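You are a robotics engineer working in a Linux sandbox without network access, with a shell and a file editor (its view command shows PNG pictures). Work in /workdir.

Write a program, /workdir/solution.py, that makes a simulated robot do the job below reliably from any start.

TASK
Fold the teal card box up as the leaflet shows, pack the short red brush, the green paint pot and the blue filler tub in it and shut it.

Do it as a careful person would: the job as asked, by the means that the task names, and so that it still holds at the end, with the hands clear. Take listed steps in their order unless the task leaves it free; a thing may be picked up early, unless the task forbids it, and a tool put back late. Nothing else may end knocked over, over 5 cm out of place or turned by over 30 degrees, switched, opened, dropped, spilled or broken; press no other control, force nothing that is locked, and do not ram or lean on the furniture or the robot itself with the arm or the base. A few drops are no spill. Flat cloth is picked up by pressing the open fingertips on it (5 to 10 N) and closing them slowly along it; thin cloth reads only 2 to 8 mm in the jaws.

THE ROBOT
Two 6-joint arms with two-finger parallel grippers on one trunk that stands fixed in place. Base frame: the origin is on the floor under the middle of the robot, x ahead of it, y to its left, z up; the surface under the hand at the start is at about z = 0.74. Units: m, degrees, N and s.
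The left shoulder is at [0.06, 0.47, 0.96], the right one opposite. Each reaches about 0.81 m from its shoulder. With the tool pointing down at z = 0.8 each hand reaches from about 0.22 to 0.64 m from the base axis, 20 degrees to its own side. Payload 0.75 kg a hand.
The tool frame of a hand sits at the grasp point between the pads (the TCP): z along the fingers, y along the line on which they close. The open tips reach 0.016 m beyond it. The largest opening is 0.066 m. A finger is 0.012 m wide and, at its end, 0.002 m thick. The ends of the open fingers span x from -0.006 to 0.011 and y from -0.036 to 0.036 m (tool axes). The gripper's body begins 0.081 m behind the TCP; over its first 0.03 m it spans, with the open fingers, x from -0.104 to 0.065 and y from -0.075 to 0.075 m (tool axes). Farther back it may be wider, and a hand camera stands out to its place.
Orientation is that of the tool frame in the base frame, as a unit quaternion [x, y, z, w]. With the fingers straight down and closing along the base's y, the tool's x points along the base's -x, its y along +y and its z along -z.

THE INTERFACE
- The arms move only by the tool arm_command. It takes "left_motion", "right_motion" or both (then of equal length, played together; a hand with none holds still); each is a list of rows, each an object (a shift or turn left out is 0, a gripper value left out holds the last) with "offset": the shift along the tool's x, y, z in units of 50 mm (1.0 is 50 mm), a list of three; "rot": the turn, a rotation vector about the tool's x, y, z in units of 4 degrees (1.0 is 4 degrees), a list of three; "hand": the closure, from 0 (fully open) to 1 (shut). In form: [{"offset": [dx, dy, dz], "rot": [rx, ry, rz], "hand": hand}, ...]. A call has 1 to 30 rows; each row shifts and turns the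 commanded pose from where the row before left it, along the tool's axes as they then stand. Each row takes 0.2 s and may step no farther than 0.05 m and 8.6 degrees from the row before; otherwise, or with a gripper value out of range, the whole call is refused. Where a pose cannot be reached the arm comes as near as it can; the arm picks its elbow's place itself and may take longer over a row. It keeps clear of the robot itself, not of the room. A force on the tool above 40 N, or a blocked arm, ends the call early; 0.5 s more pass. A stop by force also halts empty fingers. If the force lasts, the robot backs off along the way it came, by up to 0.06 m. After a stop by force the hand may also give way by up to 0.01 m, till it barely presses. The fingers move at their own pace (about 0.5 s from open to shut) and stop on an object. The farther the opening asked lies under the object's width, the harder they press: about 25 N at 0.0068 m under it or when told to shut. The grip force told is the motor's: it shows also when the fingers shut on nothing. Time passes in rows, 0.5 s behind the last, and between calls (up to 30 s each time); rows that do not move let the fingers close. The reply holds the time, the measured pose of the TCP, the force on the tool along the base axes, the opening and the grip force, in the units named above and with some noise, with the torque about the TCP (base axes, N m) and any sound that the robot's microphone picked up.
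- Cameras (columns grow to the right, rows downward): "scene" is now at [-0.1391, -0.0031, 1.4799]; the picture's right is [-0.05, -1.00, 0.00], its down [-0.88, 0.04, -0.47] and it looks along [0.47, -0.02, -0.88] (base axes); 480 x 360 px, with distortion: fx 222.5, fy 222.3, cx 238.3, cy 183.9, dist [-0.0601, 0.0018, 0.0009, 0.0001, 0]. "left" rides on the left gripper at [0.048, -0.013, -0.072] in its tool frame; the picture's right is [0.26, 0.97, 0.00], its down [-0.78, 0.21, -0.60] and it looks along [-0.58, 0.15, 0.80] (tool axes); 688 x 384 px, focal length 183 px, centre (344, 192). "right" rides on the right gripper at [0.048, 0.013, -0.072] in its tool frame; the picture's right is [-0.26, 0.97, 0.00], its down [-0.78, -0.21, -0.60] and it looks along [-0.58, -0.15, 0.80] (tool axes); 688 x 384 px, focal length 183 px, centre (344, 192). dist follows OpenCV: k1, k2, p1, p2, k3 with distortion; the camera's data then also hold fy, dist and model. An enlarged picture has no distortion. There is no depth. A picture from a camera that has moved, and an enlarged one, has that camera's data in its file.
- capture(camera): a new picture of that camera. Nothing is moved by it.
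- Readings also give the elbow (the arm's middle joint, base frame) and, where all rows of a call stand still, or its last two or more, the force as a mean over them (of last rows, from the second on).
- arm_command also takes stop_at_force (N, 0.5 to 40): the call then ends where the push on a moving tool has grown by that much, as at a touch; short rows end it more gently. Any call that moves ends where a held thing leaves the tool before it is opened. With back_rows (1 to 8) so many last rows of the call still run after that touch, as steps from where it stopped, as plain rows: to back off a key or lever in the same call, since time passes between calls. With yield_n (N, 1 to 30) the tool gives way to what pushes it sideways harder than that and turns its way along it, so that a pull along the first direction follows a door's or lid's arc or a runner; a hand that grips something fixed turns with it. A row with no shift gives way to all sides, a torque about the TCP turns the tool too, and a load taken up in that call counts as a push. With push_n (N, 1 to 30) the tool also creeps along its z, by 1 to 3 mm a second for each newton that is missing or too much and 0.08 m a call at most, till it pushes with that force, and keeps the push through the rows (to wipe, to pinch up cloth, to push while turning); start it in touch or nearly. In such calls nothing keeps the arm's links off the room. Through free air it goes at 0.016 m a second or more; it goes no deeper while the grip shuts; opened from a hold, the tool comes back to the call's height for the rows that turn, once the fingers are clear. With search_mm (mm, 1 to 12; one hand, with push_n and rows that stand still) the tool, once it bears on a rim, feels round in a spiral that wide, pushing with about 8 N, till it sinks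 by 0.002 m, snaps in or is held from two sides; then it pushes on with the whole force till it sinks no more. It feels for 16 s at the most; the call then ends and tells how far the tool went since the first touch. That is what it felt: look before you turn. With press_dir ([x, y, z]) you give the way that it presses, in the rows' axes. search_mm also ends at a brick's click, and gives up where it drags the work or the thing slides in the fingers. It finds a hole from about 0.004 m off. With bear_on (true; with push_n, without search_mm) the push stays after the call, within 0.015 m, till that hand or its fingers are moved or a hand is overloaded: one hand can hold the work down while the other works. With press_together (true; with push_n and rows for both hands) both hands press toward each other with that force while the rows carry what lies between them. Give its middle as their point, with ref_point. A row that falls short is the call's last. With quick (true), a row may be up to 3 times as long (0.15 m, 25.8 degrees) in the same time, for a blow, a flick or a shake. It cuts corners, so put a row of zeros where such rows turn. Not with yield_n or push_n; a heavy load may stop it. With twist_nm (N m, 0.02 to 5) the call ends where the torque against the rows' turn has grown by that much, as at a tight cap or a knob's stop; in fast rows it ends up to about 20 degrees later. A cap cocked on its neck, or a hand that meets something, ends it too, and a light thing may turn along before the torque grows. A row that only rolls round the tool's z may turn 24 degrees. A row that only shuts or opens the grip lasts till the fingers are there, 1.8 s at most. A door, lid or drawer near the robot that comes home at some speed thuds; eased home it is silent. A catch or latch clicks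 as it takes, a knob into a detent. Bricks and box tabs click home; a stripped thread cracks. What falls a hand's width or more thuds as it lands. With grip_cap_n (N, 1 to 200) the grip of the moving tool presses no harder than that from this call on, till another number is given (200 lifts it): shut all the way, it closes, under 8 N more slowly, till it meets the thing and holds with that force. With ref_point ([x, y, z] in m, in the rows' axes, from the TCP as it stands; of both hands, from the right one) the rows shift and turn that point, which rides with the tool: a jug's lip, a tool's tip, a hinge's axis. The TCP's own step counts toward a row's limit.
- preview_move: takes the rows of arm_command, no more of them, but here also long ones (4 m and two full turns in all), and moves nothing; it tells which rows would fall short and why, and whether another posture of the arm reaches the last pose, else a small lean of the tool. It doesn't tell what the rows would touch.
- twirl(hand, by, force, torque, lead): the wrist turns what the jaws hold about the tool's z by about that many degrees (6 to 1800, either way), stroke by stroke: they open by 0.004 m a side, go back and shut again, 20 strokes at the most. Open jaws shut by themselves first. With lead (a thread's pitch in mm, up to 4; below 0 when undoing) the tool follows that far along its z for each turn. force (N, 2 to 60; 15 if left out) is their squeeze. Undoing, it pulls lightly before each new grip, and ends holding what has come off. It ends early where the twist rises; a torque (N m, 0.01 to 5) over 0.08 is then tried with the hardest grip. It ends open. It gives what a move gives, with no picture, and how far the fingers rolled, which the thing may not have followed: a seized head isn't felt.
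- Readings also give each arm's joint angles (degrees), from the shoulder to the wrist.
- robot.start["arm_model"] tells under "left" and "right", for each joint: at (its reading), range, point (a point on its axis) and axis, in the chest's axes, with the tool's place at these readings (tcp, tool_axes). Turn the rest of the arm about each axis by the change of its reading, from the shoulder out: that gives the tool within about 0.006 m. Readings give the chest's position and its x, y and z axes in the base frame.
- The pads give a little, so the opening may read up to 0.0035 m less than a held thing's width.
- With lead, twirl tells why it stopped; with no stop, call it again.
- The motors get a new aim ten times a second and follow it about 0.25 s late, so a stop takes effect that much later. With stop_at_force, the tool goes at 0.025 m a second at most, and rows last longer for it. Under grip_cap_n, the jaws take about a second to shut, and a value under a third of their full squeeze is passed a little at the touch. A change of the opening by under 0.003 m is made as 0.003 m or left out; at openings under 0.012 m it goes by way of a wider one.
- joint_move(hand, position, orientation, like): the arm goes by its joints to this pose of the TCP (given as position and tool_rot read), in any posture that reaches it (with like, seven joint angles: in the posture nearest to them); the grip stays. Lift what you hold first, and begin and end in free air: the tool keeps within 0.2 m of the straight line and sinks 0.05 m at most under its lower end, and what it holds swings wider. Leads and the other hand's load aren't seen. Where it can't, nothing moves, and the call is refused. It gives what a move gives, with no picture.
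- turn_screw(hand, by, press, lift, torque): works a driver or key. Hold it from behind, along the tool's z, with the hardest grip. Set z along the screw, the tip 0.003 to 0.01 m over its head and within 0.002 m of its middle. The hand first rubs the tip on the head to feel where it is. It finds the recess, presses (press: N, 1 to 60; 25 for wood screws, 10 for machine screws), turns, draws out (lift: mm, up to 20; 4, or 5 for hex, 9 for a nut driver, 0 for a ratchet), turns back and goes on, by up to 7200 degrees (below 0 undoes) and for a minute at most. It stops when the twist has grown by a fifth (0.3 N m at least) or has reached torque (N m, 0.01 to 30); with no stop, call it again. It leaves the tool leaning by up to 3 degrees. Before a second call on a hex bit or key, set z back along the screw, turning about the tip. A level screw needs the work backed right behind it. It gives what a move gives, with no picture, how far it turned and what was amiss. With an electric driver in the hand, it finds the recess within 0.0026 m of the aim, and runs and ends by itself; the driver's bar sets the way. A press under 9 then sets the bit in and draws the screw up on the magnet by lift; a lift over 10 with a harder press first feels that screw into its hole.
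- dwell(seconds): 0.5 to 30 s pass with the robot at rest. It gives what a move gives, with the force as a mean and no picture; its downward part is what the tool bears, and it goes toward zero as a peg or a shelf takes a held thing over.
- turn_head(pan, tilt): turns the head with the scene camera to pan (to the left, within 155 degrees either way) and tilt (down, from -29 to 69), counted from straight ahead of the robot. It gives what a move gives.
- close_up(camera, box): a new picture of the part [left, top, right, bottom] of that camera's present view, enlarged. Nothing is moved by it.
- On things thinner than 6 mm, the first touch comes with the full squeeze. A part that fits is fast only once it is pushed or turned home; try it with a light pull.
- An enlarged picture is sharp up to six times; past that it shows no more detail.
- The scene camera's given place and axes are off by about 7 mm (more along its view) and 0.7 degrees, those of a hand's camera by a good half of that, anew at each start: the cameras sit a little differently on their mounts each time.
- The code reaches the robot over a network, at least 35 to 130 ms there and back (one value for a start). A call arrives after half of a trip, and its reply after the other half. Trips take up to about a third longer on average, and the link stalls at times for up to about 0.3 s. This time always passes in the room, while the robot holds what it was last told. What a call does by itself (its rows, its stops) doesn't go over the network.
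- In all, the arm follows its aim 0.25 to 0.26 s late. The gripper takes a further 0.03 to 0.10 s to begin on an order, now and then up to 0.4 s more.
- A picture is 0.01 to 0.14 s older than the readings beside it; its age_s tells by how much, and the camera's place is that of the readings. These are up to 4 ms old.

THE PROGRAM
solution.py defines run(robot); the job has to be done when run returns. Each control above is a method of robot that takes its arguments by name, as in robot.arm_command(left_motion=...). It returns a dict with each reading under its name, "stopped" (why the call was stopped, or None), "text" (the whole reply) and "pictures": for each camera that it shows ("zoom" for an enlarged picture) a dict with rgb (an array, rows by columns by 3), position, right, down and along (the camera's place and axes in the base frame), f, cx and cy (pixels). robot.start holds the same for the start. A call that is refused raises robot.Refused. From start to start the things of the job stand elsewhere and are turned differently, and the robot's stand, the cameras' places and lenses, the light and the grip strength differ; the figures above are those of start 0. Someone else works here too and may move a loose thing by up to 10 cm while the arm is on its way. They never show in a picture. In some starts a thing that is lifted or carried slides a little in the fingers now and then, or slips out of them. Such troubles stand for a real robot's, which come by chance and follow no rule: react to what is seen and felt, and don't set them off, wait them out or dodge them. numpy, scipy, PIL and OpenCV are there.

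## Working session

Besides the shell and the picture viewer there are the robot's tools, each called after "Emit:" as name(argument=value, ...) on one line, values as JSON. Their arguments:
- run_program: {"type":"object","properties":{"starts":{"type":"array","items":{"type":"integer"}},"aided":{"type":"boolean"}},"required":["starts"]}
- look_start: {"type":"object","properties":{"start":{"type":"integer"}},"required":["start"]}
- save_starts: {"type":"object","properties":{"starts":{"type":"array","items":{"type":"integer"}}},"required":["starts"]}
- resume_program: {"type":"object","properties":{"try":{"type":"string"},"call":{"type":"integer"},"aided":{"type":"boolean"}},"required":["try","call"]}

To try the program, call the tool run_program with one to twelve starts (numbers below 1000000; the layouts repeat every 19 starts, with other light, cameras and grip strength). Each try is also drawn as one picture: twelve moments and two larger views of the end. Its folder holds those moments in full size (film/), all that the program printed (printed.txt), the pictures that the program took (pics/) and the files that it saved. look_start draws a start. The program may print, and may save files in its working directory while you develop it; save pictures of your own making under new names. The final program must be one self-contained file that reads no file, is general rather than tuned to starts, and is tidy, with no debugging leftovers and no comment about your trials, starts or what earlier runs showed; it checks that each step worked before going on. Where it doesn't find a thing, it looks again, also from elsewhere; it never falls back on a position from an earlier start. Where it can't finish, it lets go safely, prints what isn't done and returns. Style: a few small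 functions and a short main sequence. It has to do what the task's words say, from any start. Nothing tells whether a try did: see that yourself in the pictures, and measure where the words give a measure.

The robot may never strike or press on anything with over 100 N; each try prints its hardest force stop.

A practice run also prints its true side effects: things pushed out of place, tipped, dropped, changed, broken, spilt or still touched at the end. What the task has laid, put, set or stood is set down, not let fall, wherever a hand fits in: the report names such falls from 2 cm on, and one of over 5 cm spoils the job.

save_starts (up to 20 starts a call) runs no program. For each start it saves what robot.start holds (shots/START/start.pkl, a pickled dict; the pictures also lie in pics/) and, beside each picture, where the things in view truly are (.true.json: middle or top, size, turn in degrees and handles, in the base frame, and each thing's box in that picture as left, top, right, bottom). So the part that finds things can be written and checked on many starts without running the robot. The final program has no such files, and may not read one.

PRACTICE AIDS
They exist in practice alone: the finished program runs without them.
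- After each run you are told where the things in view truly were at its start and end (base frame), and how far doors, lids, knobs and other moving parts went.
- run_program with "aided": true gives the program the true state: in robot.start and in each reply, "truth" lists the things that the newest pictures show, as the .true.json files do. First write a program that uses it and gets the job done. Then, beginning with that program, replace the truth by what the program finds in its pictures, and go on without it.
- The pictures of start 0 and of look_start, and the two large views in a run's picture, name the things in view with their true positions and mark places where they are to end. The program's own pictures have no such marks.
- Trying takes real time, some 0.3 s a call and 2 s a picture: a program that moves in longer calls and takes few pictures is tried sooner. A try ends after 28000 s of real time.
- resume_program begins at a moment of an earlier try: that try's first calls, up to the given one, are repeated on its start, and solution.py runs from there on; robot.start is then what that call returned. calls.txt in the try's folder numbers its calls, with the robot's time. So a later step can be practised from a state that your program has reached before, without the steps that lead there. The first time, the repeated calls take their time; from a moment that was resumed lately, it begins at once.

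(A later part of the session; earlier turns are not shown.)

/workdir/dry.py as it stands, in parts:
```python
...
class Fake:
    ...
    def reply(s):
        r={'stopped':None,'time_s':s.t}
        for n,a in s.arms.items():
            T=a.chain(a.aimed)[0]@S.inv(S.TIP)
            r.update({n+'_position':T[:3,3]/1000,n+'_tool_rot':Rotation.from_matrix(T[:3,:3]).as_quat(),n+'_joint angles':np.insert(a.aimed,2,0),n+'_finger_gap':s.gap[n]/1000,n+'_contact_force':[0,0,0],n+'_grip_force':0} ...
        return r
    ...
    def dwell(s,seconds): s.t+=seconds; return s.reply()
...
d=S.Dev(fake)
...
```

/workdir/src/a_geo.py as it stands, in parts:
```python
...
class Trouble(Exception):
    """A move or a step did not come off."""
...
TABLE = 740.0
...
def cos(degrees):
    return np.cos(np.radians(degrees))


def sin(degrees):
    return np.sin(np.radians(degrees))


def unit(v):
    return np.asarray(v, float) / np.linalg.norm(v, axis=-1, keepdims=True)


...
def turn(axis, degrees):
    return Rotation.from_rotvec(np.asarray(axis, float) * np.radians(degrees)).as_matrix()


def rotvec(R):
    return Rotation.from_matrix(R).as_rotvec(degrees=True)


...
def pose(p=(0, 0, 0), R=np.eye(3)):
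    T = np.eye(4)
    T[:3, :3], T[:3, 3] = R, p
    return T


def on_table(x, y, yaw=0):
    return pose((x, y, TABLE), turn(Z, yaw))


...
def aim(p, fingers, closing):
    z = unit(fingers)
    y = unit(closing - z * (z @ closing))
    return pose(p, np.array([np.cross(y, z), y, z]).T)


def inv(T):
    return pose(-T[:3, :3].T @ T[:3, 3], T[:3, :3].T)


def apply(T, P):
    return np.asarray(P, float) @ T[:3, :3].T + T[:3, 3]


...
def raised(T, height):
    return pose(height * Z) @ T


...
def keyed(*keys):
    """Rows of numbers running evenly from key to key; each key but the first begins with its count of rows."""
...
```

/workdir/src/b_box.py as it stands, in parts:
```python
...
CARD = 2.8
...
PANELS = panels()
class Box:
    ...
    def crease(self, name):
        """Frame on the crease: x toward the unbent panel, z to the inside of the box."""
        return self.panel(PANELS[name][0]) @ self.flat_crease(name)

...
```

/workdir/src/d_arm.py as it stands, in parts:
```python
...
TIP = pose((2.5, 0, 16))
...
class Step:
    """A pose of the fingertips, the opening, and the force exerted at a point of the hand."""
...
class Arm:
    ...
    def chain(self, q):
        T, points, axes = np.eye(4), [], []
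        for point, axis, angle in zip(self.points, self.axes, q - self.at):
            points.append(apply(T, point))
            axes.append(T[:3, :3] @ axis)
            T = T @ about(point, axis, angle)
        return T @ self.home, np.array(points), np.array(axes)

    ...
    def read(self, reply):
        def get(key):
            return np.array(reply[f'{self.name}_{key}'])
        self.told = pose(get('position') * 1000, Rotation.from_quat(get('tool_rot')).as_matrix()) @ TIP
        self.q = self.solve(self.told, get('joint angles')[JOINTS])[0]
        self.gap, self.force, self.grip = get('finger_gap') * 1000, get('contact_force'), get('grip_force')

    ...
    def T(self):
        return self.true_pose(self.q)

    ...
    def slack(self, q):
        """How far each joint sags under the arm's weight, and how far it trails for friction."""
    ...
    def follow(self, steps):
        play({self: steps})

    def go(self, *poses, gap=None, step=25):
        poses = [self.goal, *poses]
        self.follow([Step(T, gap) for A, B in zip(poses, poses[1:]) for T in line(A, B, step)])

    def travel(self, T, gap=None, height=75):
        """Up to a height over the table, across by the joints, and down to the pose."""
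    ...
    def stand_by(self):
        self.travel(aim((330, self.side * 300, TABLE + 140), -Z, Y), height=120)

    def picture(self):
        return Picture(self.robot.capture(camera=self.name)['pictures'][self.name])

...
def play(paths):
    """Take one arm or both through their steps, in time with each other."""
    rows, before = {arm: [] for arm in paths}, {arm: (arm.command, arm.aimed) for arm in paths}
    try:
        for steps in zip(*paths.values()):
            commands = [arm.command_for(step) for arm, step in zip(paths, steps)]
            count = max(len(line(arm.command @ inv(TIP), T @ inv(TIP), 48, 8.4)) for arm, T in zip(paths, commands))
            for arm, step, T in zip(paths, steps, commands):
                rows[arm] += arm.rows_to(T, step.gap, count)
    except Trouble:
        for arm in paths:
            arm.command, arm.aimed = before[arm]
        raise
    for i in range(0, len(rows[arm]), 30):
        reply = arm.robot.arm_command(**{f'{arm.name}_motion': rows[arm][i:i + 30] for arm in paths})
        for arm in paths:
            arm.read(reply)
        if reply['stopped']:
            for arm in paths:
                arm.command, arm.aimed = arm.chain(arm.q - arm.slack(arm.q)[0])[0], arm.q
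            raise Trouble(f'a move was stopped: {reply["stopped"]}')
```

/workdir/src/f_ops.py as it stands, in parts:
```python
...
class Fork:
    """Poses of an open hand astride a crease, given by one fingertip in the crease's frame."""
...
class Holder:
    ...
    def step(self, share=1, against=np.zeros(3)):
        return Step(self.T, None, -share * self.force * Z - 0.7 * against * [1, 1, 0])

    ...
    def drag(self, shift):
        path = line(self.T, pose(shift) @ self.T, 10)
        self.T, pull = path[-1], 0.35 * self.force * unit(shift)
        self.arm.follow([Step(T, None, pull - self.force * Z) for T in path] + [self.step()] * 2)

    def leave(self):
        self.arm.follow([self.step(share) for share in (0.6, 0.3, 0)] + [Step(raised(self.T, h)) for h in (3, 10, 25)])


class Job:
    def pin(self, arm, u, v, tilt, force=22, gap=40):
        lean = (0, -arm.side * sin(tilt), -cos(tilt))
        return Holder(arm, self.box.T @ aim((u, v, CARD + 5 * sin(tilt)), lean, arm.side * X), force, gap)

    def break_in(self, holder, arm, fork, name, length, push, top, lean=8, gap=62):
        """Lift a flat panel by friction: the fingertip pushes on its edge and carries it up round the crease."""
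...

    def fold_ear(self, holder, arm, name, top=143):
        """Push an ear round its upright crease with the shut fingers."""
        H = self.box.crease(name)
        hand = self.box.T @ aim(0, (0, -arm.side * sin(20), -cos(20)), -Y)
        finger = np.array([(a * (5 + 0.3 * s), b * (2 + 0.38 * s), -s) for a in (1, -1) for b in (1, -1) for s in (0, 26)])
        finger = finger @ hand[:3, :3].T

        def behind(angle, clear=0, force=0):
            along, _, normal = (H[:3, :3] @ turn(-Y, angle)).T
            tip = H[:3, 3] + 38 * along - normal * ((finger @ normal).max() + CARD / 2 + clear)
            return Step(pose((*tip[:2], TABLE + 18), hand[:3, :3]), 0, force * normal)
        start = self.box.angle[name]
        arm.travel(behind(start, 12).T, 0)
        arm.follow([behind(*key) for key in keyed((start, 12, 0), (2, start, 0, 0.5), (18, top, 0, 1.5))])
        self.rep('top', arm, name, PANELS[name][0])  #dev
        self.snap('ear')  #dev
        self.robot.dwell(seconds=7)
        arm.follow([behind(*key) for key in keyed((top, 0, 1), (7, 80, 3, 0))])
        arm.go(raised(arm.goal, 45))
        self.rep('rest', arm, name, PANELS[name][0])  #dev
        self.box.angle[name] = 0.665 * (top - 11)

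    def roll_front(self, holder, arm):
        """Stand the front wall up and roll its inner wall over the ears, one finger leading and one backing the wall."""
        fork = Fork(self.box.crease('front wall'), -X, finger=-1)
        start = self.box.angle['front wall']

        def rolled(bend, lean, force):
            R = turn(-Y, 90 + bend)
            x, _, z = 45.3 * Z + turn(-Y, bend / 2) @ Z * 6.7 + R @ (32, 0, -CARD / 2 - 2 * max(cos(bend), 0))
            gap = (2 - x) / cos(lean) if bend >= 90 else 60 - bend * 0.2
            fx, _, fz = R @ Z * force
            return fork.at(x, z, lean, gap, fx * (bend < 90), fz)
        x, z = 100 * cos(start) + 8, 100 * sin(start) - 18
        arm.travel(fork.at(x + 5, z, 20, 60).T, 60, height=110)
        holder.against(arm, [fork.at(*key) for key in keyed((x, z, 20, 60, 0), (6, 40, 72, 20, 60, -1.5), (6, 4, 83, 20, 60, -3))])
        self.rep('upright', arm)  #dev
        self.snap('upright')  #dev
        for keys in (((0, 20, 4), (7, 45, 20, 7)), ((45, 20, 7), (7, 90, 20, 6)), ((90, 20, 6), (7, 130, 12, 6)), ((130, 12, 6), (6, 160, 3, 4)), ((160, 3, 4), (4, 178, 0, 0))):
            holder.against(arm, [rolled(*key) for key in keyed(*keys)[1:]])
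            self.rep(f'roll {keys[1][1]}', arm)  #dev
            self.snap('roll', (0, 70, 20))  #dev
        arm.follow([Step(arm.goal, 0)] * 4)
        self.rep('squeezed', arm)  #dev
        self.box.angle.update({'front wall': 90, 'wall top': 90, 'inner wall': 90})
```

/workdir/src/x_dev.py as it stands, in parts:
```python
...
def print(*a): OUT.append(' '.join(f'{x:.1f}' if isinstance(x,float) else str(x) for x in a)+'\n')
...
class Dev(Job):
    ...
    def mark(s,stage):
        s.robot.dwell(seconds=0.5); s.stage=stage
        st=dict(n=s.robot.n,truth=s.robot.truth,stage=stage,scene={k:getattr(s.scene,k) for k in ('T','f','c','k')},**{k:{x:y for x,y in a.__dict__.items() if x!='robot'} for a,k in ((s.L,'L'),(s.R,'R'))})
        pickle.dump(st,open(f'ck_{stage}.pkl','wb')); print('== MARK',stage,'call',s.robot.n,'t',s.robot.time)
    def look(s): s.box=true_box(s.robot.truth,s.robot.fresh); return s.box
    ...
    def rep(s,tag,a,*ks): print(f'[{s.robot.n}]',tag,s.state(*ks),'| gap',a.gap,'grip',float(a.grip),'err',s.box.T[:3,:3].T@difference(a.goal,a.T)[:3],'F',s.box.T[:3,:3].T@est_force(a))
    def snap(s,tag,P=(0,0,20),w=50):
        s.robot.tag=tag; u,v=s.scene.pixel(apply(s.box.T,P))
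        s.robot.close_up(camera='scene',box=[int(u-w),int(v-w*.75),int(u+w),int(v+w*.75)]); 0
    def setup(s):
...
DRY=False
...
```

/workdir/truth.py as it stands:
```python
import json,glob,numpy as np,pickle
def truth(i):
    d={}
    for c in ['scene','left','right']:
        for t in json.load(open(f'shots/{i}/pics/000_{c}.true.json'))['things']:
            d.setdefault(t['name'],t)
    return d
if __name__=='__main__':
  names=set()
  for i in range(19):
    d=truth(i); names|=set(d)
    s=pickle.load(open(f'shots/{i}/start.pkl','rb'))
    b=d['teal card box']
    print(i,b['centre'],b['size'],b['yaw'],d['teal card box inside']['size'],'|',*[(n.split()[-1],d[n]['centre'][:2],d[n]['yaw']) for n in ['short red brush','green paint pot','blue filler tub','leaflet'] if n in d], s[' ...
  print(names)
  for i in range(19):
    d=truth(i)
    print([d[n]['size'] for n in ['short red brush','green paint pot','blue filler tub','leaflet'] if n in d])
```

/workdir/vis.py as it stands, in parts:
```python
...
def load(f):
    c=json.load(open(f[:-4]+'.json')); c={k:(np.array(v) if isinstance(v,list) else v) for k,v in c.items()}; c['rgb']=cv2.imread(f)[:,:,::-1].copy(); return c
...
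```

View /workdir/start0/pics/000_scene.png

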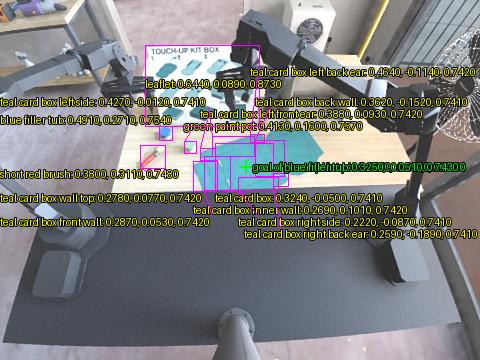

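```bash
cd /workdir && python3 - <<'E'
import re
s=open('src/f_ops.py').read()
a=s.index('    def fold_ear'); b=s.index('    def roll_front')
s=s[:a]+'''    def fold_ear(self, holder, arm, name, radius, top=143):
        """Push an ear round its upright crease with one fingertip, low down so that its wall stays upright."""
        fork = Fork(self.box.crease(PANELS[name][0]), arm.side * Y, 20)
        hinge = apply(self.box.crease(name), (0, 0, 0)) * [1, 1, 0] + (TABLE + 11) * Z
        inward, forward = -fork.H[:3, 0], self.box.crease(name)[:3, 0]
        hand = fork.at(0, 0, 8, 0).T[:3, :3]
        finger = np.array([(a * (5 + 0.3 * s), b * fork.outer * (2 + 0.38 * s), -s)
                           for a in (1, -1) for b in (0, 1) for s in (0, 28)]) @ hand.T

        def behind(angle, gap, clear, force):
            along, normal = forward * cos(angle) + inward * sin(angle), inward * cos(angle) - forward * sin(angle)
            tip = hinge + radius * along - normal * ((finger @ normal).max() + CARD / 2 + clear)
            at = fork.outer * gap / 2 * Y
            return Step(pose(tip, hand) @ pose(-at), gap, force * normal, at)
        start = self.box.angle[name]
        arm.travel(behind(start, 44, 10, 0).T, 44)
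        arm.follow([behind(*key) for key in keyed((start, 44, 10, 0), (2, start, 44, 0, 0.5), (6, 40, 44, 0, 1.2))])
        self.rep('40', arm, name, PANELS[name][0])  #dev
        arm.follow([behind(*key) for key in keyed((40, 44, 0, 1.2), (6, 90, 30, 0, 1), (7, top, 24, 0, 1.5))])
        self.rep('top', arm, name, PANELS[name][0])  #dev
        self.snap('ear')  #dev
        self.robot.dwell(seconds=7)
        self.rep('held', arm, name, PANELS[name][0])  #dev
        arm.follow([behind(*key) for key in keyed((top, 24, 0, 1), (7, 75, 24, 3, 0))])
        arm.go(raised(arm.goal, 45))
        self.rep('rest', arm, name, PANELS[name][0])  #dev
        self.box.angle[name] = 0.665 * (top - 11)

'''+s[b:]
open('src/f_ops.py','w').write(s)
s=open('src/d_arm.py').read()
s=s.replace("""        if reply['stopped']:
            for arm in paths:
                arm.command, arm.aimed = arm.chain(arm.q - arm.slack(arm.q)[0])[0], arm.q
            raise Trouble(f'a move was stopped: {reply["stopped"]}')""","""        if reply['stopped'] or 'out of reach' in reply['text']:
            for arm in paths:
                arm.command, arm.aimed = arm.chain(arm.q - arm.slack(arm.q)[0])[0], arm.q
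            raise Trouble(f'a move fell short: {reply["stopped"] or "out of reach"}')""")
open('src/d_arm.py','w').write(s)
s=open('dry.py').read()
s=s.replace("r={'stopped':None,'time_s':s.t}","r={'stopped':None,'time_s':s.t,'text':''}")
open('dry.py','w').write(s)
E
cat > exp/f5.py <<'E'
def experiment(d):
    L,R=d.L,d.R
    if DRY: d.setup(); d.box.T=on_table(350,-20,0); d.box.angle.update({'far side':85,'near side':85,'far front ear':-10,'near front ear':-10})
    d.look(); h=d.pin(R,0,-42,30,20)
    if not DRY: h.force=12; h.drag(on_table(352,-20)[:3,3]-d.look().T[:3,3]); h.force=20; R.follow([h.step()]*2)
    for n in ('far front ear','near front ear'): d.look(); d.fold_ear(h,L,n,46)
    d.h=h; d.mark('ears')
    d.break_in(h,L,Fork(d.look().crease('front wall'),-X),'front wall',97,8,75); d.rep('broken',L); d.snap('broken',(0,70,20)); d.look(); d.mark('front')
    d.roll_front(h,L); L.follow([Step(L.goal,30)]*4); d.rep('open',L); L.picture(); h.leave(); R.stand_by(); L.go(raised(L.goal,50)); d.snap('end'); d.mark('rolled')
E
./mk f5 && ./dry.py 0; ./mk f5 020 sides
```

```text
  !! right travel:374/setup:682 J5=20 q [ 47.  18. 117.  42.  20.  60.]
  !! right travel:374/setup:682 J5=20 q [48. 44. 68. 18. 83. 23.]
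[0. 0. 0. 0. 0. 0. 0. 0. 0. 0. 0. 0.]
[0. 0. 0. 0. 0. 0. 0. 0. 0. 0. 0. 0.]
  !! left fold_ear:580 hands=10 q [ 46.  46.  78.  26.  49. -59.]
  !! left fold_ear:585 hands=10 q [ 42.  41.  89.  28.  46. -66.]
  !! left travel:374/fold_ear:577 platform=3 J5=12 q [ 59.  25. 123.  18.  12. -49.]
  !! left fold_ear:578 platform=3 J5=12 q [ 53.  28. 115.  20.  17. -57.]
  !! left fold_ear:580 hands=10 J5=17 q [ 58.  35. 101.  11.  23. -43.]
  !! left fold_ear:585 hands=10 J5=19 q [ 54.  30. 111.  17.  19. -53.]
== mark ears t 91.4
== mark front t 107.7
  !! right roll_front:607 hands=27 q [ 46.  37. 103.  51.  26. -88.]
  !! right roll_front:607 hands=28 q [ 46.  37. 103.  51.  26. -88.]
== mark rolled t 134.7
 time 135
020_start0 call 110
```

```bash
cd /workdir && sed -i 's/arm.side \* Y, 20)/arm.side * Y, 15)/' src/f_ops.py && sed -i 's/on_table(350,-20,0)/on_table(355,-30,0)/; s/d.pin(R,0,-42,30,20)/d.pin(R,0,-66,28,20)/; s/on_table(352,-20)/on_table(357,-30)/' exp/f5.py && ./mk f5 && ./dry.py 0; ./mk f5 020 sides
```

```text
  !! right travel:374/setup:682 J5=20 q [ 47.  18. 117.  42.  20.  60.]
  !! right travel:374/setup:682 J5=20 q [48. 44. 68. 18. 83. 23.]
[0. 0. 0. 0. 0. 0. 0. 0. 0. 0. 0. 0.]
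[0. 0. 0. 0. 0. 0. 0. 0. 0. 0. 0. 0.]
  !! left fold_ear:580 hands=15 q [ 47.  50.  70.  19.  56. -52.]
  !! left fold_ear:585 hands=15 q [ 44.  44.  82.  21.  51. -58.]
  !! left travel:374/fold_ear:577 platform=7 J5=20 q [ 61.  27. 116.   2.  20. -32.]
  !! left fold_ear:578 platform=7 J5=20 q [ 55.  30. 109.   5.  24. -41.]
  !! left fold_ear:580 hands=15 q [ 59.  38.  94.   2.  31. -34.]
  !! left fold_ear:585 hands=15 q [ 56.  33. 105.   4.  26. -39.]
== mark ears t 91.2
== mark front t 107.3
== mark rolled t 134.3
 time 134
020_start0 call 110
```

Emit:
resume_program(try="020_start0", call=110, aided=true)

```text
start 0: the program ran to its end; ended at 290 s after 12 calls; force stops 0; side effects: kit box is still touched; picture: runs/021_start0/film.png
truly, at the start (base frame, m): teal card box middle [0.324, -0.05, 0.741], turned -160.0 degrees; short red brush middle [0.38, 0.311, 0.748], turned -38.0 degrees; teal card box inside top [0.325, -0.051, 0.743], turned -160.0 degrees; green paint pot middle [0.413, 0.16, 0.757], turned 0.0 degrees; blue filler tub middle [0.491, 0.271, 0.754], turned 42.0 degrees; teal card box left front ear middle [0.388, 0.093, 0.742], turned to -0.0 degrees (shut 90.0, open 0.0); teal card box inner wall middle [0.269, 0.101, 0.742], turned to -0.0 degrees (shut 90.0, open 0.0); teal card box wall top middle [0.278, 0.077, 0.742], turned to -0.0 degrees (shut 90.0, open 0.0); teal card box right side middle [0.222, -0.087, 0.741], turned to 0.0 degrees (shut 90.0, open 0.0); leaflet middle [0.644, 0.089, 0.873], turned -90.0 degrees; teal card box front wall middle [0.287, 0.053, 0.742], turned to 0.0 degrees (shut 90.0, open 0.0); teal card box back wall middle [0.362, -0.152, 0.741], turned to 0.0 degrees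 (shut 90.0, open 0.0); teal card box right front ear middle [0.183, 0.018, 0.742], turned to 0.0 degrees (shut 90.0, open 0.0); teal card box right back ear middle [0.259, -0.189, 0.741], turned to 0.0 degrees (shut 90.0, open 0.0); teal card box left side middle [0.427, -0.012, 0.741], turned to 0.0 degrees (shut 90.0, open 0.0); teal card box left back ear middle [0.464, -0.114, 0.742], turned to 0.0 degrees (shut 90.0, open 0.0)
truly, at the end (base frame, m): teal card box middle [0.346, -0.025, 0.741], turned 180.0 degrees; short red brush middle [0.38, 0.311, 0.748], turned -38.0 degrees; teal card box inside top [0.346, -0.027, 0.743], turned 180.0 degrees; green paint pot middle [0.289, 0.228, 0.757], turned 0.0 degrees; blue filler tub middle [0.491, 0.271, 0.754], turned 42.0 degrees; teal card box right front ear middle [0.253, 0.086, 0.764], turned to -9.7 degrees (shut 90.0, open 0.0); teal card box back wall middle [0.346, -0.135, 0.741], turned to 0.2 degrees (shut 90.0, open 0.0); teal card box left back ear middle [0.44, -0.134, 0.763], turned to -10.9 degrees (shut 90.0, open 0.0); teal card box wall top middle [0.346, 0.11, 0.742], turned to -0.0 degrees (shut 90.0, open 0.0); teal card box front wall middle [0.346, 0.084, 0.742], turned to 0.2 degrees (shut 90.0, open 0.0); teal card box right back ear middle [0.253, -0.133, 0.763], turned to -9.7 degrees (shut 90.0, open 0.0); teal card box inner wall middle [0.346, 0.135, 0.742], turned to -0.0 degrees (shut 90.0, open 0.0); teal card box left side middle [0.436, -0.026, 0.764], turned to 81.3 degrees (shut 90.0, open 0.0); teal card box right side middle [0.257, -0.025, 0.764], turned to 85.0 degrees (shut 90.0, open 0.0); teal card box lid middle [0.345, -0.239, 0.742], turned to -0.2 degrees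 (shut 90.0, open 0.0); teal card box left front ear middle [0.408, 0.06, 0.768], turned to 85.7 degrees (shut 90.0, open 0.0)
truly, parts that move: teal card box left front ear turns from 90 (shut) to 0 (open) degrees: -0 at the start, -26.1 to 145.6 on the way, 85.7 at the end; teal card box inner wall turns from 90 (shut) to 0 (open) degrees: -0 at the start, -0 to -0 on the way, -0 at the end; teal card box wall top turns from 90 (shut) to 0 (open) degrees: -0 at the start, -0 to -0 on the way, -0 at the end; teal card box right side turns from 90 (shut) to 0 (open) degrees: 0 at the start, 0 to 144.4 on the way, 85 at the end; teal card box front wall turns from 90 (shut) to 0 (open) degrees: 0 at the start, 0 to 0.3 on the way, 0.2 at the end; teal card box back wall turns from 90 (shut) to 0 (open) degrees: 0 at the start, -0.3 to 0.2 on the way, 0.2 at the end; teal card box right front ear turns from 90 (shut) to 0 (open) degrees: 0 at the start, -23.3 to 0.3 on the way, -9.7 at the end; teal card box right back ear turns from 90 (shut) to 0 (open) degrees: 0 at the start, -23.3 to 0.5 on the way, -9.7 at the end
```

```bash
cd /workdir; ./o; ./v last 4 0.6 z
```

```text
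[116] 40 box [345.4 -25.2   0.1] [ 0.1  0.  -0.2] fS=85 fF=44 | gap 43.9 grip 0.2 err [-0.5 -1.8  1.8] F [ 1.1 -2.8 -3.9]
[117] top box [345.5 -25.3   0.1] [ 0.1  0.  -0.2] fS=85 fF=146 | gap 23.0 grip 0.1 err [3.1 2.6 2.2] F [ 0.3 -0.9 -1.5]
[119] held box [345.6 -25.5   0.1] [ 0.1  0.1 -0.2] fS=83 fF=145 | gap 23.0 grip 0.1 err [3.1 2.6 2.2] F [ 0.3 -0.9 -1.5]
[121] rest box [345.7 -25.5   0.1] [ 0.1  0.1 -0.2] fS=81 fF=86 | gap 23.0 grip 0.0 err [ 0.7  1.9 -0.2] F [ 0.5 -1.3 -1.1]
TEXT 122 left hand out of reach, approached as far as the arm can: row 10 (row 10: the arm would meet the robot's body; short by 0.014 m and 0.0 degrees)
  try: experiment(d)
         ~~~~~~~~~~^^^
  File "solution.py", line 706, in experiment
    for n in ('far front ear','near front ear'): d.look(); d.fold_ear(h,L,n,46)
                                                           ~~~~~~~~~~^^^^^^^^^^
  File "solution.py", line 577, in fold_ear
    arm.travel(behind(start, 44, 10, 0).T, 44)
    ~~~~~~~~~~^^^^^^^^^^^^^^^^^^^^^^^^^^^^^^^^
  File "solution.py", line 374, in travel
    self.follow([Step(P) for P in line(A, up, 20)] + [Step(P, gap) for P in across + line(over, T, 20)])
    ~~~~~~~~~~~^^^^^^^^^^^^^^^^^^^^^^^^^^^^^^^^^^^^^^^^^^^^^^^^^^^^^^^^^^^^^^^^^^^^^^^^^^^^^^^^^^^^^^^^^
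  File "solution.py", line 360, in follow
    play({self: steps})
    ~~~~^^^^^^^^^^^^^^^
  File "solution.py", line 454, in play
    raise Trouble(f'a move fell short: {reply["stopped"] or "out of reach"}')
<run_path>.Trouble: a move fell short: out of reach

runs/021_start0 4
```

```bash
cd /workdir && cat > exp/p1.py <<'E'
import re
def experiment(d):
    out=[]
    for a in (d.L,d.R):
      for hx in (0,45,90,135,180,225,270):
        if a is d.R and hx not in (90,180,270): continue
        for tx,ty in ((0,0),(10,0),(-10,0),(0,20),(8,15)):
          for y,z in ((60,750),(60,800),(-100,750),(60,850)):
            Rm=turn(Y,-tx)@turn(X,-ty*a.side)@turn(Z,hx-180)@aim(0,-Z,Y)[:3,:3]
            poses=[a.command@inv(TIP)]+[pose((x,y*a.side,z),Rm)@inv(TIP) for x in np.arange(310,164,-5)]
            rows=[]
            for A,B in zip(poses,poses[1:]):
                s=inv(A)@B; rows.append({'offset':list(s[:3,3]/50),'rot':list(rotvec(s[:3,:3])/4)})
            try: t=d.robot.r.preview_move(**{a.name+'_motion':rows})['text']
            except Exception as e: t='EXC'+str(e)
            out.append((a.name,hx,tx,ty,y,z,t))
    pickle.dump(out,open('prev.pkl','wb'))
E
./mk p1
```

```text
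(no output)
```

Emit:
run_program(starts=[0], aided=true)

```text
start 0: the program ran to its end; ended at 11 s after 200 calls; force stops 0; side effects: none; picture: runs/022_start0/film.png
truly, at the start (base frame, m): teal card box middle [0.324, -0.05, 0.741], turned -160.0 degrees; short red brush middle [0.38, 0.311, 0.748], turned -38.0 degrees; teal card box inside top [0.325, -0.051, 0.743], turned -160.0 degrees; green paint pot middle [0.413, 0.16, 0.757], turned 0.0 degrees; blue filler tub middle [0.491, 0.271, 0.754], turned 42.0 degrees; teal card box left front ear middle [0.388, 0.093, 0.742], turned to -0.0 degrees (shut 90.0, open 0.0); teal card box inner wall middle [0.269, 0.101, 0.742], turned to -0.0 degrees (shut 90.0, open 0.0); teal card box wall top middle [0.278, 0.077, 0.742], turned to -0.0 degrees (shut 90.0, open 0.0); teal card box right side middle [0.222, -0.087, 0.741], turned to 0.0 degrees (shut 90.0, open 0.0); leaflet middle [0.644, 0.089, 0.873], turned -90.0 degrees; teal card box front wall middle [0.287, 0.053, 0.742], turned to 0.0 degrees (shut 90.0, open 0.0); teal card box back wall middle [0.362, -0.152, 0.741], turned to 0.0 degrees (shut 90.0, open 0.0); teal card box right front ear middle [0.183, 0.018, 0.742], turned to 0.0 degrees (shut 90.0, open 0.0); teal card box right back ear middle [0.259, -0.189, 0.741], turned to 0.0 degrees (shut 90.0, open 0.0); teal card box left side middle [0.427, -0.012, 0.741], turned to 0.0 degrees (shut 90.0, open 0.0); teal card box left back ear middle [0.464, -0.114, 0.742], turned to 0.0 degrees (shut 90.0, open 0.0)
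truly, at the end (base frame, m): teal card box middle [0.324, -0.05, 0.741], turned -160.0 degrees; short red brush middle [0.38, 0.311, 0.748], turned -38.0 degrees; teal card box inside top [0.325, -0.051, 0.743], turned -160.0 degrees; green paint pot middle [0.413, 0.16, 0.757], turned 0.0 degrees; blue filler tub middle [0.491, 0.271, 0.754], turned 42.0 degrees; teal card box left front ear middle [0.388, 0.093, 0.742], turned to -0.0 degrees (shut 90.0, open 0.0); teal card box inner wall middle [0.269, 0.101, 0.742], turned to -0.0 degrees (shut 90.0, open 0.0); teal card box wall top middle [0.278, 0.077, 0.742], turned to -0.0 degrees (shut 90.0, open 0.0); teal card box right side middle [0.222, -0.087, 0.741], turned to 0.0 degrees (shut 90.0, open 0.0); leaflet middle [0.644, 0.089, 0.873], turned -90.0 degrees; teal card box front wall middle [0.287, 0.053, 0.742], turned to 0.0 degrees (shut 90.0, open 0.0); teal card box back wall middle [0.362, -0.152, 0.741], turned to 0.0 degrees (shut 90.0, open 0.0); teal card box right front ear middle [0.183, 0.018, 0.742], turned to 0.0 degrees (shut 90.0, open 0.0); teal card box right back ear middle [0.259, -0.189, 0.741], turned to 0.0 degrees (shut 90.0, open 0.0); teal card box left side middle [0.427, -0.012, 0.741], turned to 0.0 degrees (shut 90.0, open 0.0); teal card box left back ear middle [0.464, -0.114, 0.742], turned to 0.0 degrees (shut 90.0, open 0.0)
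truly, parts that move: teal card box left front ear turns from 90 (shut) to 0 (open) degrees: -0 at the start, -0 to -0 on the way, -0 at the end; teal card box inner wall turns from 90 (shut) to 0 (open) degrees: -0 at the start, -0 to -0 on the way, -0 at the end; teal card box wall top turns from 90 (shut) to 0 (open) degrees: -0 at the start, -0 to -0 on the way, -0 at the end; teal card box right side turns from 90 (shut) to 0 (open) degrees: 0 at the start, 0 to 0 on the way, 0 at the end; teal card box front wall turns from 90 (shut) to 0 (open) degrees: 0 at the start, 0 to 0 on the way, 0 at the end; teal card box back wall turns from 90 (shut) to 0 (open) degrees: 0 at the start, 0 to 0 on the way, 0 at the end; teal card box right front ear turns from 90 (shut) to 0 (open) degrees: 0 at the start, 0 to 0 on the way, 0 at the end; teal card box right back ear turns from 90 (shut) to 0 (open) degrees: 0 at the start, 0 to 0 on the way, 0 at the end
```

```bash
cd /workdir && ./o; python3 - <<'E'
import pickle,glob
o=pickle.load(open(sorted(glob.glob('runs/*'))[-1]+'/prev.pkl','rb'))
for i in (0,45,85): print(o[i][:6],o[i][6][:700])
E
```

```text
('left', 0, 0, 0, 60, 750) left hand would fall short: row 24, 25, 26, 27, 28, 29, 30 (row 24: the arm would meet the robot's body; short by 0.008 m and 0.0 degrees; no clear posture reaches the last pose from here)
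('left', 90, 10, 0, 60, 800) left hand would fall short: row 18, 19, 20, 21, 22, 23, 24, 25, 26, 27, 28, 29, 30 (row 18: the arm would meet the robot's body; short by 0.006 m and 0.0 degrees; no clear posture reaches the last pose from here)
('left', 180, 10, 0, 60, 800) left hand would fall short: row 26, 27, 28, 29, 30 (row 26: the arm would meet the robot's body; short by 0.005 m and 0.0 degrees; no clear posture reaches the last pose from here)
```

```bash
cd /workdir && python3 - <<'E'
import pickle,glob,re,collections
o=pickle.load(open(sorted(glob.glob('runs/*'))[-1]+'/prev.pkl','rb'))
D=collections.defaultdict(list)
for n,hx,tx,ty,y,z,t in o:
    m=re.search(r'\(row (\d+): (.*?); short by ([\d.]+)',t)
    D[n,hx,tx,ty].append(f"{310-5*(int(m[1])-1)}{'b' if 'body' in m[2] else '?'}" if m else ('ok' if 'EXC' not in t else 'exc'))
for k,v in D.items(): print(k,v)
E
```

```text
('left', 0, 0, 0) ['195b', '185b', '310?', 'ok']
('left', 0, 10, 0) ['205b', '190b', '310?', 'ok']
('left', 0, -10, 0) ['185b', '175b', '310?', 'ok']
('left', 0, 0, 20) ['310?', '310?', '310?', '310?']
('left', 0, 8, 15) ['310?', '310?', '310?', '310?']
('left', 45, 0, 0) ['230b', '210b', '310?', 'ok']
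('left', 45, 10, 0) ['250b', '225b', '310?', 'ok']
('left', 45, -10, 0) ['220b', '205b', '310?', 'ok']
('left', 45, 0, 20) ['235b', '220b', '235b', 'ok']
('left', 45, 8, 15) ['245b', '225b', '245b', 'ok']
('left', 90, 0, 0) ['230b', '215b', '310?', 'ok']
('left', 90, 10, 0) ['260b', '225b', '310?', 'ok']
('left', 90, -10, 0) ['215b', '205b', '310?', 'ok']
('left', 90, 0, 20) ['240b', '220b', '240b', 'ok']
('left', 90, 8, 15) ['255b', '225b', '255b', 'ok']
('left', 135, 0, 0) ['225b', '210b', '310?', 'ok']
('left', 135, 10, 0) ['245b', '220b', '310?', 'ok']
('left', 135, -10, 0) ['215b', '205b', '310?', 'ok']
('left', 135, 0, 20) ['225b', '205b', '225b', 'ok']
('left', 135, 8, 15) ['235b', '215b', '235b', 'ok']
('left', 180, 0, 0) ['195b', '180b', '310?', 'ok']
('left', 180, 10, 0) ['240b', '185b', '310?', 'ok']
('left', 180, -10, 0) ['180b', '175b', '310?', 'ok']
('left', 180, 0, 20) ['195b', '185b', '195b', 'ok']
('left', 180, 8, 15) ['235b', '190b', '235b', 'ok']
('left', 225, 0, 0) ['225b', '210b', '310?', 'ok']
('left', 225, 10, 0) ['245b', '220b', '310?', 'ok']
('left', 225, -10, 0) ['215b', '205b', '310?', 'ok']
('left', 225, 0, 20) ['230b', '215b', '230b', 'ok']
('left', 225, 8, 15) ['240b', '220b', '240b', 'ok']
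('left', 270, 0, 0) ['230b', '215b', '310?', 'ok']
('left', 270, 10, 0) ['260b', '225b', '310?', '165?']
('left', 270, -10, 0) ['215b', '205b', '310?', 'ok']
('left', 270, 0, 20) ['245b', '220b', '240b', 'ok']
('left', 270, 8, 15) ['255b', '225b', '255b', 'ok']
('right', 90, 0, 0) ['230b', '215b', '310?', 'ok']
('right', 90, 10, 0) ['260b', '225b', '310?', '165?']
('right', 90, -10, 0) ['220b', '210b', '310?', 'ok']
('right', 90, 0, 20) ['245b', '220b', '230b', 'ok']
('right', 90, 8, 15) ['260b', '225b', '255b', 'ok']
('right', 180, 0, 0) ['195b', '180b', '310?', 'ok']
('right', 180, 10, 0) ['235b', '185b', '310?', 'ok']
('right', 180, -10, 0) ['185b', '175b', '310?', 'ok']
('right', 180, 0, 20) ['195b', '185b', '195b', 'ok']
('right', 180, 8, 15) ['230b', '190b', '205b', 'ok']
('right', 270, 0, 0) ['230b', '215b', '310?', 'ok']
('right', 270, 10, 0) ['260b', '225b', '310?', 'ok']
('right', 270, -10, 0) ['220b', '210b', '310?', 'ok']
('right', 270, 0, 20) ['230b', '220b', '230b', 'ok']
('right', 270, 8, 15) ['255b', '225b', '255b', 'ok']
```

```bash
cd /workdir && python3 - <<'E'
from truth import truth
import numpy as np
for i in range(19):
    d=truth(i); l=d['leaflet']; b=d['teal card box']
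    print(i,'leaf',l['centre'],l['size'],l['yaw'],'| box',b['centre'][:2],round((b['yaw']+360)%360-180),*[(n.split()[-1],[round(x*1000) for x in d[n]['centre'][:2]],round(d[n]['yaw'])) for n in ['short red brush','green paint pot','blue filler tub'] if n in d])
E
```

```text
0 leaf [0.644, 0.089, 0.873] [0.42, 0.193, 0.265] -90.0 | box [0.324, -0.05] 20 ('brush', [380, 311], -38) ('pot', [413, 160], 0) ('tub', [491, 271], 42)Traceback (most recent call last):
  File "<stdin>", line 4, in <module>
KeyError: 'leaflet'
```

```bash
cd /workdir && python3 - <<'E'
from truth import truth
import numpy as np
for i in range(19):
    d=truth(i); l=d.get('leaflet'); b=d['teal card box']
    print(i,l and (l['centre'],l['size'][1],l['yaw']),'| box',b['centre'][:2],round((b['yaw']+360)%360-180),*[(n.split()[-1],[round(x*1000) for x in d[n]['centre'][:2]],round(d[n]['yaw'])) for n in ['short red brush','green paint pot','blue filler tub'] if n in d])
E
ls pics
```

```text
0 ([0.644, 0.089, 0.873], 0.193, -90.0) | box [0.324, -0.05] 20 ('brush', [380, 311], -38) ('pot', [413, 160], 0) ('tub', [491, 271], 42)
1 None | box [0.436, -0.287] -4 ('brush', [428, 90], -137) ('pot', [549, -44], 83) ('tub', [458, -15], -176)
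2 ([0.651, 0.003, 0.873], 0.193, -98.0) | box [0.371, -0.213] 4 ('brush', [313, 47], -13) ('pot', [490, -18], 178) ('tub', [442, 51], -75)
3 None | box [0.482, -0.206] -28 ('brush', [455, 165], 23) ('pot', [558, 84], 127) ('tub', [550, 297], -21)
4 None | box [0.339, -0.049] -32 ('brush', [298, 301], -28) ('pot', [284, 169], 60) ('tub', [436, 267], -103)
5 ([0.606, -0.036, 0.873], 0.193, -91.0) | box [0.285, -0.249] -19 ('brush', [331, 39], 95) ('pot', [342, 218], 57) ('tub', [415, 49], 125)
6 None | box [0.381, -0.209] 8 ('brush', [418, 25], -34) ('pot', [315, 193], 33) ('tub', [469, 218], -37)
7 None | box [0.323, -0.21] 16 ('brush', [359, 228], 42) ('pot', [399, 72], 161) ('tub', [319, 57], -85)
8 None | box [0.401, -0.11] -22 ('brush', [446, 276], 110) ('pot', [550, 143], -6) ('tub', [322, 141], 46)
9 ([0.592, -0.037, 0.873], 0.193, -91.0) | box [0.323, -0.25] -21 ('brush', [339, 183], -23) ('pot', [348, 70], -71) ('tub', [343, -7], -70)
10 None | box [0.355, -0.221] 3 ('brush', [450, 161], 87) ('pot', [294, 62], 168) ('tub', [485, 38], -136)
11 ([0.621, 0.101, 0.873], 0.193, -85.0) | box [0.326, -0.176] 4 ('brush', [307, 168], -147) ('pot', [398, 83], 74) ('tub', [350, 255], -4)
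12 None | box [0.364, -0.127] -26 ('brush', [439, 121], -178) ('pot', [318, 134], 29) ('tub', [498, 192], -92)
13 ([0.628, 0.066, 0.873], 0.193, -84.0) | box [0.373, -0.129] -4 ('brush', [351, 240], -40) ('pot', [451, 106], -49) ('tub', [454, 214], 169)
14 None | box [0.42, -0.146] -1 ('brush', [347, 243], 152) ('pot', [540, 153], 14) ('tub', [320, 125], -90)
15 ([0.626, -0.48, 0.873], 0.193, 90.0) | box [0.304, -0.222] 0 ('brush', [445, 223], -140) ('pot', [389, 54], -138) ('tub', [291, 141], -22)
16 ([0.644, 0.006, 0.873], 0.193, -85.0) | box [0.342, -0.238] -33 ('brush', [292, 65], 132) ('pot', [444, 54], 99) ('tub', [436, 201], -65)
17 ([0.592, 0.241, 0.873], 0.193, -86.0) | box [0.345, -0.006] -16 ('brush', [398, 197], -150) ('pot', [378, 315], 104) ('tub', [299, 372], -104)
18 ([0.633, 0.082, 0.873], 0.193, -88.0) | box [0.347, -0.2] 14 ('brush', [348, 285], -93) ('pot', [447, 266], 2) ('tub', [388, 102], 6)
all.png
leaf.png
leaf2.png
m.png
m_left.png
m_right.png
rect.png
rect_raw.png
```

```bash
cd /workdir && python3 - <<'E'
s=open('src/f_ops.py').read()
s=s.replace("hand = fork.at(0, 0, 8, 0)","hand = fork.at(0, 0, 4, 0)")
s=s.replace("behind(start, 44, 10, 0).T, 44)","behind(start, 62, 8, 0).T, 62)").replace("keyed((start, 44, 10, 0), (2, start, 44, 0, 0.5)","keyed((start, 62, 8, 0), (2, start, 62, 0, 0.5)")
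s=s.replace("Step(T, None, pull - self.force * Z) for T in path] + [self.step()] * 2","Step(T, None, pull - self.force * Z) for T in path + path[-1:] * 2] + [self.step()] * 2").replace("0.35 * self.force * unit(shift)","0.45 * self.force * unit(shift)")
open('src/f_ops.py','w').write(s)
E
sed -i "s/R.follow(\[h.step()\]\*2)/R.follow([h.step()]*2); d.rep('dragged',R)/; s/on_table(355,-30,0)/on_table(352,-25,0)/; s/on_table(357,-30)/on_table(355,-25)/" exp/f5.py; ./mk f5 && ./dry.py 0; ./mk f5 020 sides
```

```text
  !! right travel:374/setup:682 J5=20 q [ 47.  18. 117.  42.  20.  60.]
  !! right travel:374/setup:682 J5=20 q [48. 44. 68. 18. 83. 23.]
[0. 0. 0. 0. 0. 0. 0. 0. 0. 0. 0. 0.]
[0. 0. 0. 0. 0. 0. 0. 0. 0. 0. 0. 0.]
  !! left fold_ear:580 hands=14 q [ 49.  47.  75.  17.  50. -51.]
  !! left fold_ear:585 hands=14 q [ 45.  41.  87.  19.  45. -57.]
  !! left fold_ear:580 hands=14 q [ 58.  38.  94.   8.  34. -39.]
  !! left fold_ear:585 hands=14 q [ 54.  33. 104.  12.  29. -46.]
== mark ears t 91.0
== mark front t 107.3
== mark rolled t 134.3
 time 134
020_start0 call 110
```

Emit:
resume_program(try="020_start0", call=110, aided=true)

```text
start 0: the program ran to its end; ended at 353 s after 47 calls; force stops 0; side effects: kit box front is still touched; kit box inner is still touched; picture: runs/023_start0/film.png
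truly, at the start (base frame, m): teal card box middle [0.324, -0.05, 0.741], turned -160.0 degrees; short red brush middle [0.38, 0.311, 0.748], turned -38.0 degrees; teal card box inside top [0.325, -0.051, 0.743], turned -160.0 degrees; green paint pot middle [0.413, 0.16, 0.757], turned 0.0 degrees; blue filler tub middle [0.491, 0.271, 0.754], turned 42.0 degrees; teal card box left front ear middle [0.388, 0.093, 0.742], turned to -0.0 degrees (shut 90.0, open 0.0); teal card box inner wall middle [0.269, 0.101, 0.742], turned to -0.0 degrees (shut 90.0, open 0.0); teal card box wall top middle [0.278, 0.077, 0.742], turned to -0.0 degrees (shut 90.0, open 0.0); teal card box right side middle [0.222, -0.087, 0.741], turned to 0.0 degrees (shut 90.0, open 0.0); leaflet middle [0.644, 0.089, 0.873], turned -90.0 degrees; teal card box front wall middle [0.287, 0.053, 0.742], turned to 0.0 degrees (shut 90.0, open 0.0); teal card box back wall middle [0.362, -0.152, 0.741], turned to 0.0 degrees (shut 90.0, open 0.0); teal card box right front ear middle [0.183, 0.018, 0.742], turned to 0.0 degrees (shut 90.0, open 0.0); teal card box right back ear middle [0.259, -0.189, 0.741], turned to 0.0 degrees (shut 90.0, open 0.0); teal card box left side middle [0.427, -0.012, 0.741], turned to 0.0 degrees (shut 90.0, open 0.0); teal card box left back ear middle [0.464, -0.114, 0.742], turned to 0.0 degrees (shut 90.0, open 0.0)
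truly, at the end (base frame, m): teal card box middle [0.35, -0.012, 0.772], turned 180.0 degrees; short red brush middle [0.38, 0.311, 0.748], turned -38.0 degrees; teal card box inside top [0.35, -0.014, 0.774], turned 180.0 degrees; green paint pot middle [0.289, 0.228, 0.757], turned 0.0 degrees; blue filler tub middle [0.491, 0.271, 0.754], turned 42.0 degrees; teal card box inner wall middle [0.35, 0.053, 0.816], turned to 98.0 degrees (shut 90.0, open 0.0); teal card box wall top middle [0.35, 0.069, 0.832], turned to 42.0 degrees (shut 90.0, open 0.0); teal card box front wall middle [0.35, 0.073, 0.807], turned to 85.8 degrees (shut 90.0, open 0.0); teal card box right front ear middle [0.292, 0.068, 0.807], turned to 89.2 degrees (shut 90.0, open 0.0); teal card box left side middle [0.437, -0.016, 0.795], turned to 87.6 degrees (shut 90.0, open 0.0); teal card box right side middle [0.262, -0.014, 0.795], turned to 87.6 degrees (shut 90.0, open 0.0); teal card box lid flap middle [0.347, -0.323, 0.743], turned to 0.1 degrees (shut 90.0, open 0.0); teal card box lid middle [0.348, -0.224, 0.75], turned to 2.1 degrees (shut 90.0, open 0.0); teal card box right lid wing middle [0.249, -0.226, 0.75], turned to 0.2 degrees (shut 90.0, open 0.0); teal card box back wall middle [0.349, -0.12, 0.758], turned to 1.9 degrees (shut 90.0, open 0.0); teal card box left lid wing middle [0.447, -0.227, 0.75], turned to 0.2 degrees (shut 90.0, open 0.0)
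truly, parts that move: teal card box left front ear turns from 90 (shut) to 0 (open) degrees: -0 at the start, -10.9 to 143.8 on the way, 89.2 at the end; teal card box inner wall turns from 90 (shut) to 0 (open) degrees: -0 at the start, -0 to 120.9 on the way, 98 at the end; teal card box wall top turns from 90 (shut) to 0 (open) degrees: -0 at the start, -0 to 58.4 on the way, 42 at the end; teal card box right side turns from 90 (shut) to 0 (open) degrees: 0 at the start, 0 to 87.8 on the way, 87.6 at the end; teal card box front wall turns from 90 (shut) to 0 (open) degrees: 0 at the start, 0 to 93.1 on the way, 85.8 at the end; teal card box back wall turns from 90 (shut) to 0 (open) degrees: 0 at the start, -0.3 to 1.9 on the way, 1.9 at the end; teal card box right front ear turns from 90 (shut) to 0 (open) degrees: 0 at the start, -9.8 to 148.6 on the way, 89.2 at the end; teal card box right back ear turns from 90 (shut) to 0 (open) degrees: 0 at the start, -9.8 to 0 on the way, -9.7 at the end
```

```bash
cd /workdir; ./o; ./v last 4 0.6 z
```

```text
[114] dragged box [349.7 -23.5   0.1] [ 0.1  0.  -0.4] fS=85 fF=-11 fB=-11 nS=85 nF=-10 nB=-10 | gap 40.0 grip 0.0 err [-1.5  2.6  1. ] F [  3.8   3.9 -25. ]
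[116] 40 box [349.8 -23.5   0.1] [ 0.1  0.  -0.4] fS=85 fF=44 | gap 44.5 grip 0.1 err [-0.3 -1.4  1.2] F [-0.5 -0.4 -3.7]
[117] top box [349.8 -23.5   0.1] [ 0.1 -0.  -0.4] fS=84 fF=144 | gap 23.6 grip 0.1 err [2.4 1.4 2.4] F [ 3.8 -5.5 -7.1]
[119] held box [350.  -23.5   0.1] [ 0.1  0.1 -0.5] fS=83 fF=144 | gap 23.6 grip 0.1 err [2.4 1.4 2.4] F [ 3.8 -5.5 -7.1]
[121] rest box [350.  -23.5   0.1] [ 0.1  0.  -0.4] fS=80 fF=85 | gap 23.6 grip 0.1 err [1.4 0.7 0.4] F [ 2.1 -3.5 -3.2]
[123] 40 box [350.1 -23.5   0. ] [ 0.  -0.  -0.4] nS=85 nF=39 | gap 44.3 grip 0.7 err [-1.5  0.1  1.4] F [ 4.  -4.3 -6.6]
[124] top box [350.1 -23.5   0. ] [ 0.1 -0.  -0.4] nS=83 nF=149 | gap 24.3 grip 0.0 err [-4.2 -1.9  1.5] F [ 0.7 -1.9 -2. ]
[126] held box [350.2 -23.5   0. ] [ 0.  -0.  -0.4] nS=81 nF=148 | gap 24.3 grip 0.0 err [-4.2 -1.9  1.5] F [ 0.7 -1.9 -2. ]
[128] rest box [350.2 -23.5   0. ] [ 0.  -0.  -0.4] nS=80 nF=87 | gap 24.5 grip 0.1 err [-0.7  1.9  0.3] F [ 1.7 -2.6 -2.7]
== MARK ears call 129 t 307.4
[131] down box [350.2 -23.5   0. ] [ 0.  -0.  -0.3] F=0 | gap 62.1 grip 0.1 err [-1.  -0.1  0.8] F [ 0.1  1.1 -3.5]
[132] touch box [350.2 -23.5   0.1] [ 0.1 -0.  -0.3] F=0 | gap 63.7 grip 3.2 err [-3.  -2.7  0.7] F [  5.1 -12.3 -11.6]
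[133] up box [350.4 -23.6  -0.1] [-0.  -0.  -0.4] F=66 | gap 62.8 grip 0.8 err [-5.8 -0.8 -4.2] F [ 0.2 -1.3 -0.2]
[134] off box [350.4 -23.6  -0. ] [-0.   0.  -0.4] F=32 | gap 62.5 grip 0.0 err [-0.5  2.5 -0.7] F [ 1.3 -2.5 -0.6]
[134] broken box [350.4 -23.6  -0. ] [-0.   0.  -0.4] F=32 fS=80 fF=85 fB=-11 nS=80 nF=87 nB=-10 | gap 62.5 grip 0.0 err [-0.5  2.5 -0.7] F [ 1.3 -2.5 -0.6]
== MARK front call 136 t 324.2
[138] upright box [350.8 -24.   -0.1] [-0.   0.  -0.7] F=86 T=6 I=5 fS=80 fF=89 fB=-11 nS=80 nF=89 nB=-10 | gap 59.0 grip 0.0 err [-0.5 -2.2  2.4] F [ 1.5 -4.3 -3.2]
[140] roll 45 box [350.9 -24.1  -0.1] [-0.1  0.  -0.7] F=93 T=24 I=13 fS=80 fF=108 fB=-11 nS=80 nF=108 nB=-10 | gap 52.6 grip 0.0 err [-2.  -0.8  1.8] F [  4.4  -9.4 -16.7]
[142] roll 90 box [350.9 -24.   -0.1] [-0.   0.1 -0.7] F=92 T=51 I=33 fS=82 fF=106 fB=-11 nS=82 nF=106 nB=-10 | gap 42.8 grip 0.1 err [-2.2 -0.1  1.6] F [  4.4  -5.6 -14.8]
[144] roll 130 box [351.1 -24.2  -0.2] [-0.  -0.  -0.8] F=92 T=37 I=65 fS=83 fF=102 fB=-11 nS=83 nF=102 nB=-10 | gap 36.4 grip 6.0 err [-1.7 -3.2 16.2] F [  9.4 -12.5 -27.3]
[146] roll 160 box [351.1 -24.4  -0.1] [ 0.  -0.  -0.8] F=91 T=52 I=100 fS=86 fF=92 fB=-11 nS=86 nF=92 nB=-10 | gap 22.0 grip 3.4 err [ 0.8 -1.9  7.3] F [  5.   -6.1 -14.3]
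[148] roll 178 box [351.2 -24.6  -0.1] [-0.1 -0.  -0.8] F=90 T=57 I=116 fS=88 fF=90 fB=-11 nS=88 nF=90 nB=-10 | gap 12.2 grip 4.5 err [ 1.  -1.6  7.5] F [  3.3  -4.5 -10.1]
[150] squeezed box [351.2 -24.6  -0.1] [-0.1 -0.  -0.7] F=91 T=58 I=121 fS=88 fF=90 fB=-11 nS=88 nF=90 nB=-10 | gap 8.1 grip 25.1 err [1.2 0.1 7.1] F [  4.6  -6.9 -12.7]
[151] open box [351.2 -24.7  -0.1] [-0.1 -0.  -0.7] F=88 T=48 I=108 fS=88 fF=90 fB=-11 nS=88 nF=89 nB=-10 | gap 30.2 grip 0.2 err [ 0.5 -2.2  4.3] F [  2.8  -4.1 -10. ]
== MARK rolled call 157 t 352.5
runs/023_start0 12
```

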